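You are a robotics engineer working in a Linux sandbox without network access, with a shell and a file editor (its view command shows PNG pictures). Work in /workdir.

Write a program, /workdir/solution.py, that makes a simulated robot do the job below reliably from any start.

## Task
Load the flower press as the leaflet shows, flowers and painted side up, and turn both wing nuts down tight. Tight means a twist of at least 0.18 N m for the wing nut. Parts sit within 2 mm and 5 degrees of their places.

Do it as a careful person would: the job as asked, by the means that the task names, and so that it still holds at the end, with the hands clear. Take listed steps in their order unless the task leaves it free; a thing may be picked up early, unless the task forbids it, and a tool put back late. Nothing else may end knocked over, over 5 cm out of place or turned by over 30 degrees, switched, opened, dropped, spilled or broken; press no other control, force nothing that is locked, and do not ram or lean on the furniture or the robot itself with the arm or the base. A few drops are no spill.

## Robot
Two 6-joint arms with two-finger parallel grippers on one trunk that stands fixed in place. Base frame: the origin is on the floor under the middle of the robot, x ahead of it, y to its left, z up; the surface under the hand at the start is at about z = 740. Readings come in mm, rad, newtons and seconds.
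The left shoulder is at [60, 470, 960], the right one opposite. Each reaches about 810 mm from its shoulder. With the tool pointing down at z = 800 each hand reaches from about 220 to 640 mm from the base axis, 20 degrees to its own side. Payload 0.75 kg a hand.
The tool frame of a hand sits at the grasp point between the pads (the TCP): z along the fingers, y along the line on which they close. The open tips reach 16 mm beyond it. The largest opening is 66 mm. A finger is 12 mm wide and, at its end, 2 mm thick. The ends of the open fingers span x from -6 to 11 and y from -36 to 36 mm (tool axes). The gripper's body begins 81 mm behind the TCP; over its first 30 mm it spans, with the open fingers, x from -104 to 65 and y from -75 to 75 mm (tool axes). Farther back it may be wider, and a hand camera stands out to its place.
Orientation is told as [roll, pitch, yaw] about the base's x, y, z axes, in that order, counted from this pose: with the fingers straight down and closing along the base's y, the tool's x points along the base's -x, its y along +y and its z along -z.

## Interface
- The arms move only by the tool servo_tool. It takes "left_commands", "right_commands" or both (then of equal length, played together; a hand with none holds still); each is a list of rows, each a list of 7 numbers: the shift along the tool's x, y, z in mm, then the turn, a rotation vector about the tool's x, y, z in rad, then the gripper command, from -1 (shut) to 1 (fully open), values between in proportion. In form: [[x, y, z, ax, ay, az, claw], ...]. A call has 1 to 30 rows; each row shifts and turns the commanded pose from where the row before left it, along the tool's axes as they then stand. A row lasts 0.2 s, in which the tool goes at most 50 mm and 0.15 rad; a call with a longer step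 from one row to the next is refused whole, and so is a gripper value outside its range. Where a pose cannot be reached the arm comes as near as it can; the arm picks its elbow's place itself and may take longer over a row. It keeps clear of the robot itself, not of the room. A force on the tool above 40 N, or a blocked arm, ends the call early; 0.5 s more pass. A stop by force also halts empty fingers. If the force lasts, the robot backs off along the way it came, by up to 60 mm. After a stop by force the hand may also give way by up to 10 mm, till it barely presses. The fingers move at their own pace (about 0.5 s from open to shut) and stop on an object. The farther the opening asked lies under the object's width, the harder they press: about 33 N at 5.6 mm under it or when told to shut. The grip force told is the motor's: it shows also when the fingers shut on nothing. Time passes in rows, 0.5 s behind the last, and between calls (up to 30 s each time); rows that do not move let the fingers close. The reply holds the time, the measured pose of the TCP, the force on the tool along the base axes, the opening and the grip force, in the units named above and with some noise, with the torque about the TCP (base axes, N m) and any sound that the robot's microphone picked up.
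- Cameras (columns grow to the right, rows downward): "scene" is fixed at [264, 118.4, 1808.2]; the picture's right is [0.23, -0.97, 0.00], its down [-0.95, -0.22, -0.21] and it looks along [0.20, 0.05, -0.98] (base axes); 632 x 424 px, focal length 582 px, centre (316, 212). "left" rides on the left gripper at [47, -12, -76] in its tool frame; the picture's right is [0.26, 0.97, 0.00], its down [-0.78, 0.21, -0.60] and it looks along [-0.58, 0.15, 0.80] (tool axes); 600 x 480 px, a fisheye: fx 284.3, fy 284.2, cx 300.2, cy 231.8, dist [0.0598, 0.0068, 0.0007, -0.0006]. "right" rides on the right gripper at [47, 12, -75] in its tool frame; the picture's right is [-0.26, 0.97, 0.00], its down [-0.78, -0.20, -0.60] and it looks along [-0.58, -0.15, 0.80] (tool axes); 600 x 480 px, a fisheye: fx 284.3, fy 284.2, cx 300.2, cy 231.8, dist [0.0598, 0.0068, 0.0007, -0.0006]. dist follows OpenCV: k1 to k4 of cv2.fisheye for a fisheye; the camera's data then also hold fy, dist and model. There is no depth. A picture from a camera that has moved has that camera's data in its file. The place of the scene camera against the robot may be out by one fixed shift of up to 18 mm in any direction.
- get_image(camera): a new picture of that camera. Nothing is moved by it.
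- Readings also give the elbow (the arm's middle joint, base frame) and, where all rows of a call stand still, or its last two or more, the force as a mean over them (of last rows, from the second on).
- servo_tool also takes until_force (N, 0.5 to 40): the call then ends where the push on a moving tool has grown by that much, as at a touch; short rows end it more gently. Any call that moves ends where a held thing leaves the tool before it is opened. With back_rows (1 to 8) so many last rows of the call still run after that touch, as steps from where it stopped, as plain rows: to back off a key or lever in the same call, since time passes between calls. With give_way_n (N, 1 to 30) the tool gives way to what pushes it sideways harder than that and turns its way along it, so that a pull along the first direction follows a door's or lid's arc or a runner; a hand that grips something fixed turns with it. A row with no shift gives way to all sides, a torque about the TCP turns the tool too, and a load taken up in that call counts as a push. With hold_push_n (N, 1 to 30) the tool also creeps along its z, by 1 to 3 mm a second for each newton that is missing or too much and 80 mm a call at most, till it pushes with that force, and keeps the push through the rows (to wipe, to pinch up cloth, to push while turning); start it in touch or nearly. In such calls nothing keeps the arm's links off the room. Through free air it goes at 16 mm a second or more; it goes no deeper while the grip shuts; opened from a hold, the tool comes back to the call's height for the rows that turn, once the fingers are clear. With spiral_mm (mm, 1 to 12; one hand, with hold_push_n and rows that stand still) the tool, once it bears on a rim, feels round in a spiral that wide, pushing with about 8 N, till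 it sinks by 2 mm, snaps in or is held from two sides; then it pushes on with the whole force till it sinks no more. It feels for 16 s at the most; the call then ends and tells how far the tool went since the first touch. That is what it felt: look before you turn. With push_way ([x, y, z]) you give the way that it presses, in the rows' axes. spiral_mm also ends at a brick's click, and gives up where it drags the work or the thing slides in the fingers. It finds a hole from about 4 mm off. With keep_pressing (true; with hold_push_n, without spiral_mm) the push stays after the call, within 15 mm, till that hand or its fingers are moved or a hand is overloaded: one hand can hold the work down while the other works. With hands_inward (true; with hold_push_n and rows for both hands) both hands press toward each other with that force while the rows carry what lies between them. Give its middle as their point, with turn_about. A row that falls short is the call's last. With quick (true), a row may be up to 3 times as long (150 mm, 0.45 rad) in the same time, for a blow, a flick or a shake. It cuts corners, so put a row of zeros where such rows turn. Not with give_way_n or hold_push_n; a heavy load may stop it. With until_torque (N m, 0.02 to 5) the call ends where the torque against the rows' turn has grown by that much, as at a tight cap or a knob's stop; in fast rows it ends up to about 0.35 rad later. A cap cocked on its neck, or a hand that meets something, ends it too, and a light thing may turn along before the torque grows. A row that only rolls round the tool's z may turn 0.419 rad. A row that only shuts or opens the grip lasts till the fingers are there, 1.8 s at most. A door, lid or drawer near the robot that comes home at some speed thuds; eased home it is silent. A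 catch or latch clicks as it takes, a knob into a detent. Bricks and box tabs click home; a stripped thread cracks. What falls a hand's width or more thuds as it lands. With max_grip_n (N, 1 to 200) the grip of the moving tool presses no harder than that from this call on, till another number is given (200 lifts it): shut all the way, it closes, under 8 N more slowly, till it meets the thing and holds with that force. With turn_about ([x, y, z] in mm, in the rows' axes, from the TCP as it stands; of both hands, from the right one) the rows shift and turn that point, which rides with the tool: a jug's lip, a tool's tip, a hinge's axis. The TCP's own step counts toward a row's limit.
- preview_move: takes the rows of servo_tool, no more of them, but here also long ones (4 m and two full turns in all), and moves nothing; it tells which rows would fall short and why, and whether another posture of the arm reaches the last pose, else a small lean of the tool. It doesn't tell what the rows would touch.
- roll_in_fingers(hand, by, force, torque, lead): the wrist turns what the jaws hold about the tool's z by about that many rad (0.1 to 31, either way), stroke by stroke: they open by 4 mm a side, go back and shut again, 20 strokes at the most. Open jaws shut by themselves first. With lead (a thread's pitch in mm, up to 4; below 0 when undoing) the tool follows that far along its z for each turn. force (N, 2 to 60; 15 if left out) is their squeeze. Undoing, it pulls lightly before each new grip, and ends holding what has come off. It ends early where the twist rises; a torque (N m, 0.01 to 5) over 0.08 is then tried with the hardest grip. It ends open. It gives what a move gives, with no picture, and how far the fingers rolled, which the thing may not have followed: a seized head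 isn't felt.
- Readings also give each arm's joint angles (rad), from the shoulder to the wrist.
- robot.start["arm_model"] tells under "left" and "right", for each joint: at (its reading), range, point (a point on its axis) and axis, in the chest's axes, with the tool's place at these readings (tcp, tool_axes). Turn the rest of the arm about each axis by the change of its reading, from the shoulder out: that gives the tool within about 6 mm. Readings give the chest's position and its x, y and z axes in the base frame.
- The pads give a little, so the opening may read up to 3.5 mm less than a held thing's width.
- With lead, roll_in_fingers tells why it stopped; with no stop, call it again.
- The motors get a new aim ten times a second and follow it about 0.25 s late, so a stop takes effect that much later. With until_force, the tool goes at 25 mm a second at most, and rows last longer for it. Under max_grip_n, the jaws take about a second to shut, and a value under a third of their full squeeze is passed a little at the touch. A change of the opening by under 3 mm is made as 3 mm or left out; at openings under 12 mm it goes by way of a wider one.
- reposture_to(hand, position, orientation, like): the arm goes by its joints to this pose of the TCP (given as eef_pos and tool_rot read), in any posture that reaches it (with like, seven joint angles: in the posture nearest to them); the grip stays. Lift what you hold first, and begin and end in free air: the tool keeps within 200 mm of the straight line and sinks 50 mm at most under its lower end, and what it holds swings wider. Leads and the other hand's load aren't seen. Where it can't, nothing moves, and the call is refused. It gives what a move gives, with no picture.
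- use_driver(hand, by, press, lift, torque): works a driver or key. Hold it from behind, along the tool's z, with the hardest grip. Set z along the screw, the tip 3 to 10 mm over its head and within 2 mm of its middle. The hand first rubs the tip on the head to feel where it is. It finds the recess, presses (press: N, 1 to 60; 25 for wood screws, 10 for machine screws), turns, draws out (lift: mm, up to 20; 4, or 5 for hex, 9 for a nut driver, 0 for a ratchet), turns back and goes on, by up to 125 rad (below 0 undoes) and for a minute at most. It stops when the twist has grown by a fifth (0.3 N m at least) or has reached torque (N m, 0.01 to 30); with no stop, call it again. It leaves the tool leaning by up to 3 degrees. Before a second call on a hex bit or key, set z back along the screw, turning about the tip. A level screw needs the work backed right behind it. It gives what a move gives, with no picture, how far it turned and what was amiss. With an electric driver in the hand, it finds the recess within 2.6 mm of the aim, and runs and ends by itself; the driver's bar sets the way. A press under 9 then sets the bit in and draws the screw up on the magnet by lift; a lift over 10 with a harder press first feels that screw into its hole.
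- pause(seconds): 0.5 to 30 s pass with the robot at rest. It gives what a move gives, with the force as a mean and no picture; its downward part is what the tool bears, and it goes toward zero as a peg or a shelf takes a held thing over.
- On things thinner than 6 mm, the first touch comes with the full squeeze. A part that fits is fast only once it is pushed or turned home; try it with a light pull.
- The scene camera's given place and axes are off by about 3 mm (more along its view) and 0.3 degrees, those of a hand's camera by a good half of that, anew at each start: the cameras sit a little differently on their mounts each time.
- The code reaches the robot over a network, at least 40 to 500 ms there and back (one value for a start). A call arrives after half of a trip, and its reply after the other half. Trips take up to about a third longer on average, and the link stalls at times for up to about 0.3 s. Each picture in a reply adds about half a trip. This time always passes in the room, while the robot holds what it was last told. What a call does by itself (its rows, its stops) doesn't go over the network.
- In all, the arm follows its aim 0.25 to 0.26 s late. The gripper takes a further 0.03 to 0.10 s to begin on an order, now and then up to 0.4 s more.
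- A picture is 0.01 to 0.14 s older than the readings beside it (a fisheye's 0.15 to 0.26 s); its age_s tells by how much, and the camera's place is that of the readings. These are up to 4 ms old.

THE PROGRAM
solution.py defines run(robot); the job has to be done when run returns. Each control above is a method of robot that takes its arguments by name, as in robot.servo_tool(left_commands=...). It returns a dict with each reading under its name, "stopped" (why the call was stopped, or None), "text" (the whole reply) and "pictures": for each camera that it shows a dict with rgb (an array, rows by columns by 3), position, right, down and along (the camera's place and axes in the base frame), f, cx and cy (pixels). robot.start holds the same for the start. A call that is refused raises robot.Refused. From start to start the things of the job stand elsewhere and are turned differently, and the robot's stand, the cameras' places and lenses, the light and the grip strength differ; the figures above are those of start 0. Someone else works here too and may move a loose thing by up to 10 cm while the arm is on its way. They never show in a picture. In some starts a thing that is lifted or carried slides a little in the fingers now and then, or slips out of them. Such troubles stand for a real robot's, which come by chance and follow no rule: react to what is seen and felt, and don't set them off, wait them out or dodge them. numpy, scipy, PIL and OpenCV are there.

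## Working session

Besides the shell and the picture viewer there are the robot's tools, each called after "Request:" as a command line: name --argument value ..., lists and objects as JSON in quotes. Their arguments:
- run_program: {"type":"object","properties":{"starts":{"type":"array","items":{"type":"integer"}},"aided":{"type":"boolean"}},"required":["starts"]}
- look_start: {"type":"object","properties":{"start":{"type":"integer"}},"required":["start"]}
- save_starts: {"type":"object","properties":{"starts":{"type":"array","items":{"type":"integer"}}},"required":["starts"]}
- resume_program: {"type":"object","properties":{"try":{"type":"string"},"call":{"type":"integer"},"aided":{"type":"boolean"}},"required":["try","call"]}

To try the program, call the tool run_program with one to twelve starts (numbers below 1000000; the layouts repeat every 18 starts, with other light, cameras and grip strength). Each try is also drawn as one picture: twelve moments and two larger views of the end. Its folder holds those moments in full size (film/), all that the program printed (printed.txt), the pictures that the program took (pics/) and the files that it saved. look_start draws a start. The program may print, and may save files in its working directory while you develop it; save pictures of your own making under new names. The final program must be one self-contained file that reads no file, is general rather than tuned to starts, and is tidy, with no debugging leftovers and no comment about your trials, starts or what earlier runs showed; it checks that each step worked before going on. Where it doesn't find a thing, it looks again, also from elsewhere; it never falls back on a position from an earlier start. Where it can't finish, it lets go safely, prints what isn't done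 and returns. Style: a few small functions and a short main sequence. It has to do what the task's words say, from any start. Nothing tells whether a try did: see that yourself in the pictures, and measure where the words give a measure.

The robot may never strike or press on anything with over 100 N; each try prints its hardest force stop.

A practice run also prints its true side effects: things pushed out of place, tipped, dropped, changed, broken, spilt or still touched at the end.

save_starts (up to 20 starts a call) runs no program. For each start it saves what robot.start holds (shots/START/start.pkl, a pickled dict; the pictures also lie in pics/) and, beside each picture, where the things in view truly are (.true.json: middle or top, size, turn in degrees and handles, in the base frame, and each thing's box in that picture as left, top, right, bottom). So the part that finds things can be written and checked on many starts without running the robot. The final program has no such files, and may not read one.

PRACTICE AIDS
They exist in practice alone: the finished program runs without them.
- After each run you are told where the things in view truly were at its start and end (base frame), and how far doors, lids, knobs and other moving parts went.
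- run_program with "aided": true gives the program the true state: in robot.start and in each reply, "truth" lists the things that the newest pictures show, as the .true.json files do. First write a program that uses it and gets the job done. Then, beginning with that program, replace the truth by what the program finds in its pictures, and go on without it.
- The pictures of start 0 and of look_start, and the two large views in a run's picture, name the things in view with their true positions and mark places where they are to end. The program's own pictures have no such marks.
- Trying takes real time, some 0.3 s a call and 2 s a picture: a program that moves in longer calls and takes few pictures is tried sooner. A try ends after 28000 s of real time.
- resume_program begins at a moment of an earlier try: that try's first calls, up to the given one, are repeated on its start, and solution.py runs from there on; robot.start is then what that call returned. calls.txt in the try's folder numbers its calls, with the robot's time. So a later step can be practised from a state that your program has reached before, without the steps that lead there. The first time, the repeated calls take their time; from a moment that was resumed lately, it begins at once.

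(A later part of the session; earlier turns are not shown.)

```bash
cd /workdir && ls src exp && wc -l src/*.py && cat build.sh
```

```text
exp:
all.py
arm0.py
base.py
dbg.py
e1.py
e10.py
e11.py
e12.py
e13.py
e14.py
e15.py
e16.py
e17.py
e18.py
e19.py
e2.py
e3.py
e4.py
e5.py
e6.py
e7.py
e8.py
e9.py
kin.py
nutlib.py

src:
a0_const.py
a_geom.py
c_see.py
d_find.py
e_arm.py
f_survey.py
g_plan.py
h_skills.py
i_steps.py
j_main.py
   21 src/a0_const.py
   69 src/a_geom.py
  169 src/c_see.py
  136 src/d_find.py
  185 src/e_arm.py
  148 src/f_survey.py
  156 src/g_plan.py
  189 src/h_skills.py
  139 src/i_steps.py
   28 src/j_main.py
 1240 total
#!/bin/sh
cd /workdir; cat src/a_geom.py src/a0_const.py src/c_see.py src/d_find.py src/e_arm.py src/f_survey.py src/g_plan.py src/h_skills.py src/i_steps.py src/j_main.py exp/dbg.py "$@" > solution.py
```

```bash
cd /workdir && cat src/a_geom.py src/a0_const.py src/c_see.py
```

```text
import cv2
import numpy as np
from scipy.spatial.transform import Rotation

inv = np.linalg.inv
norm = np.linalg.norm


def frame(R=np.eye(3), p=(0, 0, 0)):
    M = np.eye(4)
    M[:3, :3], M[:3, 3] = R, p
    return M


def shift(x=0, y=0, z=0):
    return frame(p=(x, y, z))


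def turn(axis, angle):
    c, s = np.cos(angle), np.sin(angle)
    i, j = {"x": (1, 2), "y": (2, 0), "z": (0, 1)}[axis]
    M = np.eye(4)
    M[i, i], M[i, j], M[j, i], M[j, j] = c, -s, s, c
    return M


def twist(v):
    return frame(cv2.Rodrigues(np.array(v[3:], float))[0], v[:3])


def untwist(M):
    R = M[:3, :3]
    sine = np.array([R[2, 1] - R[1, 2], R[0, 2] - R[2, 0], R[1, 0] - R[0, 1]]) / 2
    return np.concatenate([M[:3, 3], sine * np.arctan2(norm(sine), (np.trace(R) - 1) / 2) / (norm(sine) + 1e-18)])


def place(M, points):
    return np.asarray(points, float) @ M[:3, :3].T + M[:3, 3]


def flat(x, y, z, yaw):
    return shift(x, y, z) @ turn("z", yaw)


def heading(M):
    return np.arctan2(M[1, 0], M[0, 0])


DOWN = turn("y", np.pi)
SHOULDER = {"left": np.array([60., 470, 960]), "right": np.array([60., -470, 960])}
UPPER, BEND, FORE, HAND = 305.82, 0.19547, 300., 199.75


def forward(side, q):
    """Pose of the TCP for the six joint angles."""
    return (shift(*SHOULDER[side]) @ turn("z", q[0]) @ turn("y", q[1] + BEND) @ shift(z=UPPER)
            @ turn("y", q[2] - BEND) @ shift(z=FORE) @ turn("z", q[3]) @ turn("y", q[4])
            @ turn("z", q[5]) @ shift(z=HAND))


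def inverse(side, M):
    """Joint angles for a pose of the TCP; a pose out of reach gives a straight elbow."""
    w = M[:3, 3] - HAND * M[:3, 2] - SHOULDER[side]
    elbow = np.arccos(np.clip((w @ w - UPPER ** 2 - FORE ** 2) / (2 * UPPER * FORE), -1, 1))
    waist = np.arctan2(w[1], w[0])
    lean = np.arctan2(norm(w[:2]), w[2]) - np.arctan2(FORE * np.sin(elbow), UPPER + FORE * np.cos(elbow))
    W = (turn("z", waist) @ turn("y", lean + elbow)).T @ M
    return np.array([waist, lean - BEND, elbow + BEND, np.arctan2(W[1, 2], W[0, 2]),
                     np.arccos(np.clip(W[2, 2], -1, 1)), np.arctan2(W[2, 1], -W[2, 0])])
TABLE = 740.
BOLTS, BOLT_LENGTH = (-70, 70), 48
LOOSE = (20, 20, 20, .2, .2, .2)
THICKNESS = {"pad": 4, "daisy": 3, "violet": 3, "fern": 3, "board": 12, "base": 14}
MOUNT = {side: frame(Rotation.from_euler("xyz", (-36.65, 0, 90 + 14.83 * s), degrees=True).as_matrix(), (47.1, 12.55 * s, -75.75))
         for side, s in (("left", -1), ("right", 1))}
FINGER = np.array([(7., 0, 16), (-2, 0, 16), (7, 4, 15), (-17, 0, -54), (20, 0, -60), (30, 28, -59), (-36, 41, -81)])
METAL = (.25, .19)
LEVEL = (5, 5, .3, .01, .01, .01)
WING = np.array([(5.7, 1.4), (11.3, 3.4), (17, 10.3), (16.3, 17.2), (11.6, 17.8), (8.9, 16.3), (5.3, 8.6)])
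RESTING = {"pad": TABLE + 18, "daisy": TABLE + 17, "violet": TABLE + 17, "fern": TABLE + 17, "base": TABLE + 14}
BAND = np.array([3, 18, 6, 3.2, 4.5, 3.9]) * 1e-3
SOFTNESS = np.array([0, 1, .36, 1.12, .49, 1])
ERRORS = np.array([.02, .015, .015, .04, .03, .05] + [1.5] * 3 + [.004] * 3 + [2.5] * 3 + [.012] * 2)
TRUNK, CLEAR, CELL = 201., 850., 2.5
SHELL = np.array([(x * a, y * b, z) for x, y, z in ((14, 62, -60), (25, 25, -162)) for a in (1, -1) for b in (1, -1)] + [(-94, 0, -149), (56, 0, -80)])
PINCH = np.array([2.5, 0, 11])
LAYERS = ("pad", "daisy", "pad", "violet", "pad", "fern", "pad", "board")
TIGHT, STROKES = .5, 12
STACK = sum(THICKNESS[kind] for kind in LAYERS)
FORCE = {"pad": 10, "daisy": 8, "violet": 8, "fern": 8, "board": 25, "base": 200, "washer": 15, "nut": 25}


# ---------------------------------------------------------------- pictures

class View:
    """A picture of a hand camera, and the camera's pose in the frame in which things are sought."""

    def __init__(self, picture, side, joints, opening):
        self.side, self.joints, self.pose = side, joints, MOUNT[side]
        self.focal, self.centre = np.array([picture["f"], picture["fy"]]), np.array([picture["cx"], picture["cy"]])
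        self.lens = np.r_[picture["dist"][::-1], 1]
        self.clear = self.free_of_fingers(picture["rgb"].shape[:2], opening)
        rgb = cv2.GaussianBlur(picture["rgb"].astype(np.float32), (0, 0), .6) + 2
        r, g, b = cv2.split(rgb)
        table = (g > .97 * r) & (g > 1.1 * b) & (g > 50) & (self.clear > 0)
        self.rgb = rgb / np.median(rgb[table] if table.any() else rgb.reshape(-1, 3), 0)
        r, g, b = cv2.split(self.rgb)
        self.contrast = cv2.merge([200 * (r - g), 130 * (r / 2 + g / 2 - b), 25 * (r + g + b)])

    def free_of_fingers(self, shape, opening):
        rows, columns = np.indices(shape)
        clear = (np.hypot(columns - self.centre[0], rows - self.centre[1]) < 340) & (rows < 410)
        clear = clear.astype(np.uint8)
        share = np.linspace(0, 1, 6)[:, None, None, None]
        hull = (FINGER[:, None] * share + FINGER * (1 - share)).reshape(-1, 3) + (0, opening / 2, 0)
        for sign in (1, -1):
            cv2.fillConvexPoly(clear, cv2.convexHull(self.pixels(np.eye(4), hull * (1, sign, 1)).astype(np.int32)), 0)
        return cv2.erode(clear, np.ones((11, 11), np.uint8)).astype(np.float32)

    def pixels(self, pose, points):
        p = place(inv(self.pose) @ pose, points)
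        off_axis = np.hypot(p[..., 0], p[..., 1]) + 1e-9
        angle = np.arctan2(off_axis, p[..., 2])
        return p[..., :2] * (angle * np.polyval(self.lens, angle ** 2) / off_axis)[..., None] * self.focal + self.centre

    def colours(self, pose, points):
        """For a 2-D array of points: tint (red and blue, against the table's), brightness and whether seen."""
        pixels = self.pixels(pose, points)
        rgb = sample(self.rgb, pixels) + 1e-3
        return np.log(rgb[..., ::2] / rgb[..., 1:2]), rgb[..., 1], sample(self.clear, pixels) > .99


def grid(half_x, half_y, step):
    x, y = np.meshgrid(np.arange(-half_x, half_x + step / 2, step), np.arange(-half_y, half_y + step / 2, step))
    return np.dstack([x, y, 0 * x])


def sample(image, pixels):
    return cv2.remap(image, pixels.astype(np.float32), None, cv2.INTER_LINEAR)


def ring(centre, radius, count):
    """Outline of a level circle: rows of point, tangent and weight."""
    a = np.linspace(0, 2 * np.pi, count, endpoint=False)
    return np.c_[centre + radius * np.c_[np.cos(a), np.sin(a), 0 * a], -np.sin(a), np.cos(a), 0 * a, 1 + 0 * a]


def line(start, end, count, weight=1.):
    way = np.subtract(end, start, dtype=float)
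    return np.c_[start + np.outer((np.arange(count) + .5) / count, way), np.tile([*way / norm(way), weight], (count, 1))]


def slab(eye, thickness):
    """Outline of a plate whose top is at z = 0; where a side shows, its edges are less distinct."""
    corners = np.array([(1, -1), (1, 1), (-1, 1), (-1, -1), (1, -1)]) * (85, 27)
    sides = []
    for a, b in zip(corners, corners[1:]):
        shows = (eye[:2] - (a + b) / 2) @ (a + b) > 0
        for z in {-thickness * shows, 0 if thickness > 8 else -thickness * shows}:
            sides.append(line((*a, z), (*b, z), 45, .2 if shows else 1))
    return np.vstack(sides)


def plate_outline(thickness):
    return lambda eye: np.vstack([slab(eye, thickness)] + [ring((x, 0, 0), 3.7, 20) for x in BOLTS])


def bolt_outline(eye, x, low):
    """The flanks of a bolt, the far rim of its chamfer and its flat tip."""
    away = np.array([x - eye[0], -eye[1], 0])
    sine = min(3 / norm(away), 1)
    away /= norm(away)
    flanks = [(x, 0, 0) + 3 * (side * np.sqrt(1 - sine ** 2) * np.cross((0, 0, 1), away) - sine * away) for side in (1, -1)]
    rim = ring((x, 0, BOLT_LENGTH - 1), 3, 20)
    return np.vstack([line(p + (0, 0, low + 2.5), p + (0, 0, BOLT_LENGTH - 1.5), int((BOLT_LENGTH - low) / 1.5)) for p in flanks]
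                     + [rim[(rim[:, :3] - (x, 0, 0)) @ away > -3 * sine], ring((x, 0, BOLT_LENGTH), 2, 16)])


def bolts_outline(stack, bolts=BOLTS):
    return lambda eye: np.vstack([bolt_outline(eye, x, stack) for x in bolts])


def press_outline(stack):
    """Outline of the base, whose top is at z = 0, under a stack of some height."""
    return lambda eye: np.vstack([slab(eye, THICKNESS["base"] + stack) + (0, 0, stack, 0, 0, 0, 0), bolts_outline(stack)(eye)])


def washer_outline(eye):
    """Of each of its two walls, the rim that shows against the ground."""
    rows = np.vstack([ring(0, 9, 40), ring(0, 3.5, 20)])
    rows[:, 2] = -2 * ((rows[:, :2] @ eye[:2] > 0) == (np.arange(60) < 40))
    return rows


def nut_outline(eye):
    """Rims of the hub and of the wings: z is the nut's axis, from its foot, and y runs along the wings."""
    parts, face = [], 1.4 * np.sign(eye[0])
    for z, radius, faces in ((0, 7, eye[2] < 0), (8.3, 6, eye[2] > 8.3)):
        rim = ring((0, 0, z), radius, 24)
        parts += [rim, ring((0, 0, z), 3.4, 16)] if faces else [rim[rim[:, :2] @ eye[:2] > 0]]
    for side in (1, -1):
        for (y, z), (y2, z2) in zip(WING, WING[1:]):
            shows = (z2 - z) * (side * eye[1] - y) > (y2 - y) * (eye[2] - z)
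            parts += [line((x, side * y, z), (x, side * y2, z2), 5, .5 if shows else 1) for x in (face, -face)[:1 + shows]]
    return np.vstack(parts)


OUTLINES = {kind: plate_outline(thickness) for kind, thickness in THICKNESS.items()}
OUTLINES.update(base=press_outline(0), washer=washer_outline, nut=nut_outline)


def trace(view, pose, outline, radius):
    """Finds the edge across each point of an outline, within so many pixels."""
    rows = outline((inv(pose) @ view.pose)[:3, 3])
    pixels = view.pixels(pose, rows[:, :3])
    along = view.pixels(pose, rows[:, :3] + .1 * rows[:, 3:6]) - pixels
    along /= norm(along, axis=1, keepdims=True) + 1e-12
    across = along[:, ::-1] * (-1, 1)
    steps = np.arange(-radius - 1, radius + 1.1, .5)
    spots = pixels[:, None] + across[:, None] * steps[:, None]
    profile = sum(sample(view.contrast, spots + k * along[:, None]) for k in (-1, 0, 1)) / 3
    slope = norm(profile[:, 2:] - profile[:, :-2], axis=2)
    best = np.argmax(slope[:, 1:-1] * np.exp(-.5 * (steps[2:-2] / radius) ** 2), 1)
    a, b, c = (slope[np.arange(len(rows)), best + k] for k in range(3))
    offset = steps[2 + best] + .5 * np.clip(.5 * (a - c) / np.minimum(a - 2 * b + c, -1e-6), -1, 1)
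    seen = sample(view.clear, spots).min(1) > .99
    return rows[seen, :3], (pixels + across * offset[:, None])[seen], across[seen], rows[seen, 6], b[seen] > 4


def fit(views, guess, outline, slack, radii=(12, 8, 5, 3, 2, 2)):
    """Moves a pose until its outline lies on the pictures' edges; slack is how far off the guess may be.

    Gives the pose, its information matrix and the share of the visible outline that was matched.
    """
    pose, prior = guess, np.diag(1 / np.square(slack))
    for radius in radii:
        traces = [trace(view, pose, outline, radius) for view in views]
        worth, found = (np.concatenate([t[k] for t in traces]) for k in (3, 4))

        def misses(M):
            return np.concatenate([((view.pixels(M, points) - edge) * across).sum(1)
                                   for view, (points, edge, across, *_) in zip(views, traces)])

        slopes = np.stack([misses(pose @ twist(1e-4 * e)) for e in np.eye(6)], 1)
        slopes = (slopes - misses(pose)[:, None]) / 1e-4
        for _ in range(3):
            miss = misses(pose)
            pull = slopes.T * worth * found / (1 + (miss / (.2 * radius)) ** 2) * (2 / radius) ** 2
            information = pull @ slopes
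            pose = pose @ twist(-np.linalg.solve(information + prior, pull @ miss + prior @ untwist(inv(guess) @ pose)))
    return pose, information, worth[found & (abs(misses(pose)) < .8)].sum() / (worth.sum() + 8)


def best_fit(view, guesses, *arguments):
    return max((fit([view], guess, *arguments) for guess in guesses), key=lambda found: found[2])


def around(pose, span):
    return [shift(x, y) @ pose for x in {-span, 0, span} for y in {-span, 0, span}]
```

```bash
cd /workdir && cat src/d_find.py src/e_arm.py
```

```text
# ---------------------------------------------------------------- finding things

class Thing:
    """A part of the press: its kind, its pose, the information matrix of that pose and how well its outline matched."""

    def __init__(self, kind, pose, information=None, matched=0):
        self.kind, self.pose, self.information, self.matched = kind, pose, information, matched


def spot_shapes(mask, seen, step, inner, outer, span, least):
    """Places and turns at which a map's mask fills one shape and is empty in a rim around it, best first."""
    size = int(norm(outer, axis=1).max() / step) + 1
    angles = np.arange(0, span, span / 30) if span > 1 else [0]
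    scores = []
    for angle in angles:
        kernels = np.zeros((2, 2 * size + 1, 2 * size + 1), np.float32)
        for kernel, corners in zip(kernels, (inner, outer)):
            corners = corners @ turn("z", angle)[:2, :2].T / step + size
            cv2.fillPoly(kernel, [np.round(corners * 16).astype(np.int32)], 1, shift=4)
        kernels[1] -= cv2.dilate(kernels[0], np.ones((5, 5), np.uint8))
        filled, spilt = (cv2.filter2D(np.where(seen, mask, unknown).astype(np.float32), -1, kernel / kernel.sum())
                         for kernel, unknown in zip(kernels, (.6, .3)))
        scores.append(filled - spilt)
    best, which = np.max(scores, 0), np.argmax(scores, 0)
    peaks = np.argwhere((best > least) & (best == cv2.dilate(best, np.ones((size | 1, size | 1), np.uint8))))
    return [(tuple(p), angles[which[tuple(p)]]) for p in sorted(peaks, key=lambda p: -best[tuple(p)])]


def box(half_x, half_y):
    return np.array([(1., 1), (-1, 1), (-1, -1), (1, -1)]) * (half_x, half_y)


def has_bolts(view, pose, stack=0):
    tint, _, seen = view.colours(pose, [[(bolt, 0, z) for z in np.linspace(max(stack + 3, 10), 45, 18)] for bolt in BOLTS])
    return np.sum((norm(tint - METAL, axis=2) < .17) & seen) > max(.6 * seen.sum(), 10)


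def kind_of_plate(view, pose):
    """Tells a plate by the colour of its margin, its flowers and its bolts or holes; None if it is no plate."""
    points = grid(81, 23, 1)
    tint, light, seen = view.colours(pose, points)
    x, y = abs(points[..., 0]), abs(points[..., 1])
    if seen.mean() < .65:
        return None
    margin = seen & (y > 19)
    red, blue = ground = np.median(tint[margin], 0)
    flowers = tint[seen & (x < 55) & (y < 16) & (norm(tint - ground, axis=2) > .25)]
    holes = [light[seen & (np.hypot(points[..., 0] - b, y) < 2.5)] for b in BOLTS]
    holes = [np.median(hole) < .82 * np.median(light[margin]) for hole in holes if len(hole) > 15]
    plain = len(flowers) < 300
    if plain and red > .3 and blue < 0 and has_bolts(view, pose):
        return "base"
    if not holes or not all(holes):
        return None
    if plain:
        return "pad" if red > .3 and blue < 0 else None
    if blue > 0:
        return "fern" if red > .25 else "daisy"
    return "violet" if np.median(flowers[:, 1]) > .4 else "board"


def table_map(view, height, step):
    """The table below a view as a map: its points, their tint, and which of them are well seen."""
    span = min(1.7 * (view.pose[2, 3] - TABLE), 450)
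    points = grid(span, span, step) + (*view.pose[:2, 3], height)
    tint, _, seen = view.colours(np.eye(4), points)
    seen &= (norm(points - view.pose[:3, 3], axis=2) < 2 * (view.pose[2, 3] - TABLE)) & (abs(points[..., 0] - 520) < 330) & (abs(points[..., 1]) < 760)
    x, y, width, height = cv2.boundingRect(seen.astype(np.uint8))
    part = np.s_[max(y - 20, 0):y + height + 20, max(x - 20, 0):x + width + 20]
    return points[part], tint[part], seen[part]


def plate_shapes(view, height):
    points, tint, seen = table_map(view, height, 2.5)
    return [(*points[at][:2], yaw) for at, yaw in spot_shapes(norm(tint, axis=2) > .2, seen, 2.5, box(82, 24), box(96, 38), np.pi, .42)]


def find_press(view, stack):
    """The base, standing level with a stack of some height on it."""
    found = []
    for x, y, yaw in plate_shapes(view, RESTING["base"] + stack / 2):
        guesses = around(flat(x, y, RESTING["base"], yaw), 7)
        pose, information, matched = best_fit(view, guesses, press_outline(stack), (15, 15, 1, .003, .003, .2), (10, 6, 3, 2))
        if matched > .6 and has_bolts(view, pose, stack):
            found.append(Thing("base", flat(*pose[:2, 3], RESTING["base"], heading(pose)), information, matched))
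    return found


def find_plates(view):
    plates = []
    for x, y, yaw in plate_shapes(view, TABLE + 16):
        pose = fit([view], flat(x, y, TABLE + 16, yaw), OUTLINES["pad"], LOOSE)[0]
        kind = kind_of_plate(view, pose)
        if kind:
            level = flat(x, y, RESTING.get(kind, TABLE + 12), heading(pose))
            pose, information, matched = max((fit([view], start, OUTLINES[kind], LOOSE, (8, 5, 3, 2, 2)) for start in (pose, level)), key=lambda found: found[2])
            if matched > (.6 if kind == "base" else .7) and all(norm(pose[:3, 3] - other.pose[:3, 3]) > 30 for other in plates):
                plates.append(Thing(kind, pose, information, matched))
    return plates


def find_washers(view):
    """Washers on their rests, with the y axis along the rest."""
    points, tint, seen = table_map(view, TABLE + 16, 1.25)
    washers = []
    for at, _ in spot_shapes(norm(tint - METAL, axis=2) < .18, seen, 1.25, ring(0, 8, 12)[:, :2], ring(0, 15, 12)[:, :2], .1, .5):
        pose, information, matched = fit([view], shift(*points[at]), washer_outline, LEVEL, (4, 3, 2))
        turns = np.radians(np.arange(0, 360, 5))
        scores = []
        for yaw in turns:
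            rest = grid(28, 47, 2)
            wood, _, shown = view.colours(pose @ turn("z", yaw) @ shift(0, 22, -10), rest)
            inside = (abs(rest[..., 0]) < 20) & (abs(rest[..., 1]) < 39)
            scores.append(np.mean(((wood[..., 0] > .3) == inside) & shown))
        if matched > .55 and max(scores) > .65:
            washers.append(Thing("washer", pose @ turn("z", turns[np.argmax(scores)]), information, matched))
    return washers


def find_nuts(view):
    """Wing nuts that lie on their side."""
    points, tint, seen = table_map(view, TABLE + 7, 1.25)
    grey = (norm(tint - METAL, axis=2) < .2) & (norm(tint, axis=2) > .17)
    half = np.vstack([(0, 0), WING, (0, 8)])
    shape = np.vstack([half, half[::-1] * (-1, 1)])[:, ::-1] - (9, 0)
    nuts = []
    for at, yaw in spot_shapes(grey, seen, 1.25, shape, box(16, 24), 2 * np.pi, .55):
        guess = flat(*points[at], yaw) @ shift(x=-9) @ turn("y", np.pi / 2)
        pose, information, matched = fit([view], guess, nut_outline, (.3, 5, 5, .3, .01, .01), (4, 3, 2))
        around = view.colours(shift(*pose[:3, 3] + 9 * pose[:3, 2]), ring(0, 22, 40)[None, :, :3])[0]
        wings = view.colours(pose, [[(0, y, z) for y in (-13, -11, 11, 13) for z in (8, 10, 12, 14)]])[0]
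        if matched > .62 and np.mean(norm(around, axis=2) < .17) > .6 and norm(np.median(wings[0], 0) - METAL) < .17:
            nuts.append(Thing("nut", pose, information, matched))
    return nuts


# ---------------------------------------------------------------- the arms

class Trouble(Exception):
    """A step did not work."""


def must(chosen, what):
    if chosen is None:
        raise Trouble(f"found no way to take {what}")
    return chosen


def sag(q):
    """How far each soft joint's aim has to lead it to bear the arm's weight."""
    def energy(q):
        return 9.4 * forward("left", q)[2, 2] + 13.3 * np.cos(q[1] + q[2]) + 18.3 * np.cos(q[1] + BEND)
    return SOFTNESS * [energy(q + 1e-3 * e) - energy(q) for e in np.eye(6)]


class Rig:
    """The robot and its newest readings."""

    def __init__(self, robot):
        self.robot, self.reply = robot, robot.start

    def call(self, control, **arguments):
        self.reply = getattr(self.robot, control)(**arguments)
        return self.reply["stopped"]


class Arm:
    """One arm, steered by its joints. Poses are true ones: the readings plus the offsets found by calibrate."""

    def __init__(self, rig, side):
        self.rig, self.side, self.sign = rig, side, 1 if side == "left" else -1
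        self.sightings, self.claw = [], 1.
        self.load = self.grasp = self.held = None
        self.band = BAND
        self.adjust(0 * ERRORS)
        self.aim = self.joints() + sag(self.joints())

    def read(self, name):
        return self.rig.reply[f"{self.side}_{name}"]

    def joints(self):
        return inverse(self.side, frame(Rotation.from_euler("xyz", self.read("tool_rot")).as_matrix(), self.read("eef_pos")) @ DOWN)

    def adjust(self, errors):
        """Sets the errors of the joints' zeros, of the camera's mount and of the arm's own mount."""
        self.errors = errors
        self.offsets, camera, stand = np.split(errors * ERRORS, [6, 12])
        self.mount = MOUNT[self.side] @ twist(camera)
        self.stand = shift(*SHOULDER[self.side]) @ twist([*stand, 0]) @ shift(*-SHOULDER[self.side])

    def tool(self, joints):
        return self.stand @ forward(self.side, joints + self.offsets)

    def solve(self, pose):
        return inverse(self.side, inv(self.stand) @ pose) - self.offsets

    def pose(self):
        return self.tool(self.joints())

    def reaches(self, pose, elbow=.33):
        """Whether a pose lies within the joints' ranges and clear of the robot's body."""
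        q = self.solve(pose)
        x, _, z = place(forward(self.side, q), SHELL).T
        return (q[1] < 1.19 and q[2] > BEND + elbow and abs(q[3]) < 2.8 and .2 < q[4] < 2.1 and abs(q[5]) < 2.9
                and np.min(x + .5 * np.maximum(z - 806, 0)) > TRUNK)

    def send(self, aims, **options):
        """Plays joint aims, one per row; tells why it was stopped, if it was."""
        poses = [forward(self.side, q) for q in [self.aim, *aims]]
        rows = [[*untwist(inv(a) @ b).tolist(), self.claw] for a, b in zip(poses, poses[1:])]
        for first in range(0, len(rows), 30):
            stopped = self.rig.call("servo_tool", **{self.side + "_commands": rows[first:first + 30]}, **options)
            if stopped or "out of reach" in self.rig.reply["text"]:
                note("stopped", self.side, stopped, [t for t in self.rig.reply["text"].split("\n") if "out of reach" in t])
                self.aim = self.joints()
                return stopped or "out of reach"
        self.aim = aims[-1]

    def move(self, goal, straight=False, pace=1., touching=False, **options):
        """Goes to a pose, leading every joint by its friction and its sag."""
        start, end = self.joints(), self.solve(goal)
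        here = self.pose()
        spin = untwist(inv(here) @ goal) * (0, 0, 0, 1, 1, 1)

        def between(t):
            if straight:
                return self.solve(shift(*t * (goal - here)[:3, 3]) @ here @ twist(t * spin))
            return start + t * (end - start)

        poses = [forward(self.side, between(t)) for t in np.linspace(0, 1, 9)]
        steps = np.array([untwist(inv(a) @ b) for a, b in zip(poses, poses[1:])])
        count = int(8 * max(norm(steps[:, :3], axis=1).max() / 32, norm(steps[:, 3:], axis=1).max() / .1) / pace) + 1
        way = [between(t) for t in np.linspace(0, 1, count + 1)]
        senses = np.clip(np.diff(way, axis=0) * count / .003, -1, 1)
        leads = [self.band * sense + sag(q) for sense, q in zip(senses, way[1:])]
        aims = [start + leads[0]] + [q + lead for q, lead in zip(way[1:], leads)]
        first = int(np.abs(aims[0] - self.aim).max() / .045) + 1
        aims = [self.aim + (aims[0] - self.aim) * k / first for k in range(1, first)] + aims
        stopped = self.send(aims + [aims[-1]] * 2 + [end + sag(end)], **options)
        if not stopped and not touching:
            error = np.clip(self.joints() - end, -.03, .03)
            self.aim = self.aim + .3 * error
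            self.band = np.clip(self.band - .25 * error * np.trunc(senses[-1]), .5 * BAND, 2 * BAND)
        record("move", self.side, start, end, self.joints(), self.band, touching, self.read("contact_force"))
        return stopped

    def settle(self, goal, within=1.5, **options):
        """Goes to a pose and corrects until the tool is within so many mm of it."""
        for _ in range(5):
            stopped = self.move(goal, **options)
            if stopped or norm(untwist(inv(goal) @ self.pose()) * (1, 1, 1, 60, 60, 60)) < within:
                return stopped

    def roll(self, aim, end, step, **options):
        """Rolls the last joint alone to an angle, in steps of that size, while the others keep to an aim."""
        angles = np.linspace(self.aim[5], end, int(abs(end - self.aim[5]) / step) + 2)
        return self.send([np.r_[aim[:5], angle] for angle in angles], **options)

    def grip(self, opening, force=200):
        """Sets the fingers and gives their opening."""
        self.claw = opening / 33 - 1
        self.send([self.aim] * (6 if opening == 0 else 3), max_grip_n=force)
        return self.read("width")

    def holds(self):
        return self.load and -4 < self.read("width") - self.grasp.width < 2

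    def look(self):
        picture = self.rig.robot.get_image(camera=self.side)["pictures"][self.side]
        view = self.posed(View(picture, self.side, self.joints(), self.read("width")))
        record("pic", self.side, "", picture, view.joints, self.read("width"), view.pose, self.mount)
        return view

    def posed(self, view):
        view.pose = self.tool(view.joints) @ self.mount
        return view

    def remember(self, view, plate):
        """Keeps the sight of a level plate for calibrate."""
        if plate.kind in RESTING:
            sight = inv(view.pose) @ plate.pose
            floor = [.15 + norm(sight[:3, 3]) / 1500] * 3 + [.001] * 3
            spread = inv(plate.information + np.diag(1 / np.square(LOOSE))) + np.diag(np.square(floor))
            self.sightings.append((plate.kind, view.joints, sight, np.linalg.cholesky(inv(spread)).T))


def calibrate(arms):
    """Finds the arms' errors with which all sights of the level plates agree."""
    plates, sights, n = [], [], len(ERRORS)
    for number, arm in enumerate(arms):
        for kind, q, sight, weight in arm.sightings:
            M = arm.tool(q) @ arm.mount @ sight
            same = [i for i, (k, x, y, _) in enumerate(plates) if k == kind and norm(M[:2, 3] - (x, y)) < 40]
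            if not same:
                plates.append((kind, *M[:2, 3], heading(M)))
            owner = same[0] if same else len(plates) - 1
            columns = np.r_[n * number + np.arange(n), n * len(arms) + 3 * owner + np.arange(3)]
            sights.append((columns, (arm, plates[owner], q, sight, weight)))

    def miss(x, arm, plate, q, sight, weight):
        arm.adjust(x[:n])
        seen = arm.tool(q) @ arm.mount @ sight
        px, py, yaw = plate[1:] + x[n:] * (30, 30, .2)
        yaw += np.pi * np.round((heading(seen) - yaw) / np.pi)
        return weight @ untwist(inv(seen) @ flat(px, py, RESTING[plate[0]], yaw))

    x = np.concatenate([arm.errors for arm in arms] + [np.zeros(3 * len(plates))])
    for tolerance in (100, 30, 10, 5, 3, 3, 3):
        normal, pull = np.eye(len(x)), x.copy()
        for columns, sight in sights:
            r = miss(x[columns], *sight)
            slopes = np.stack([miss(x[columns] + 1e-4 * e, *sight) - r for e in np.eye(n + 3)], 1) / 1e-4
            trust = 1 / (1 + r @ r / tolerance ** 2)
            normal[np.ix_(columns, columns)] += trust * slopes.T @ slopes
            pull[columns] += trust * slopes.T @ r
        x -= np.linalg.solve(normal, pull)
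    note("calibrated", len(sights), len(plates), x[:n * len(arms)].round(1), np.percentile([norm(miss(x[c], *s)) for c, s in sights], [50, 80, 100]))
    for number, arm in enumerate(arms):
        arm.adjust(x[n * number:n * number + n])
```

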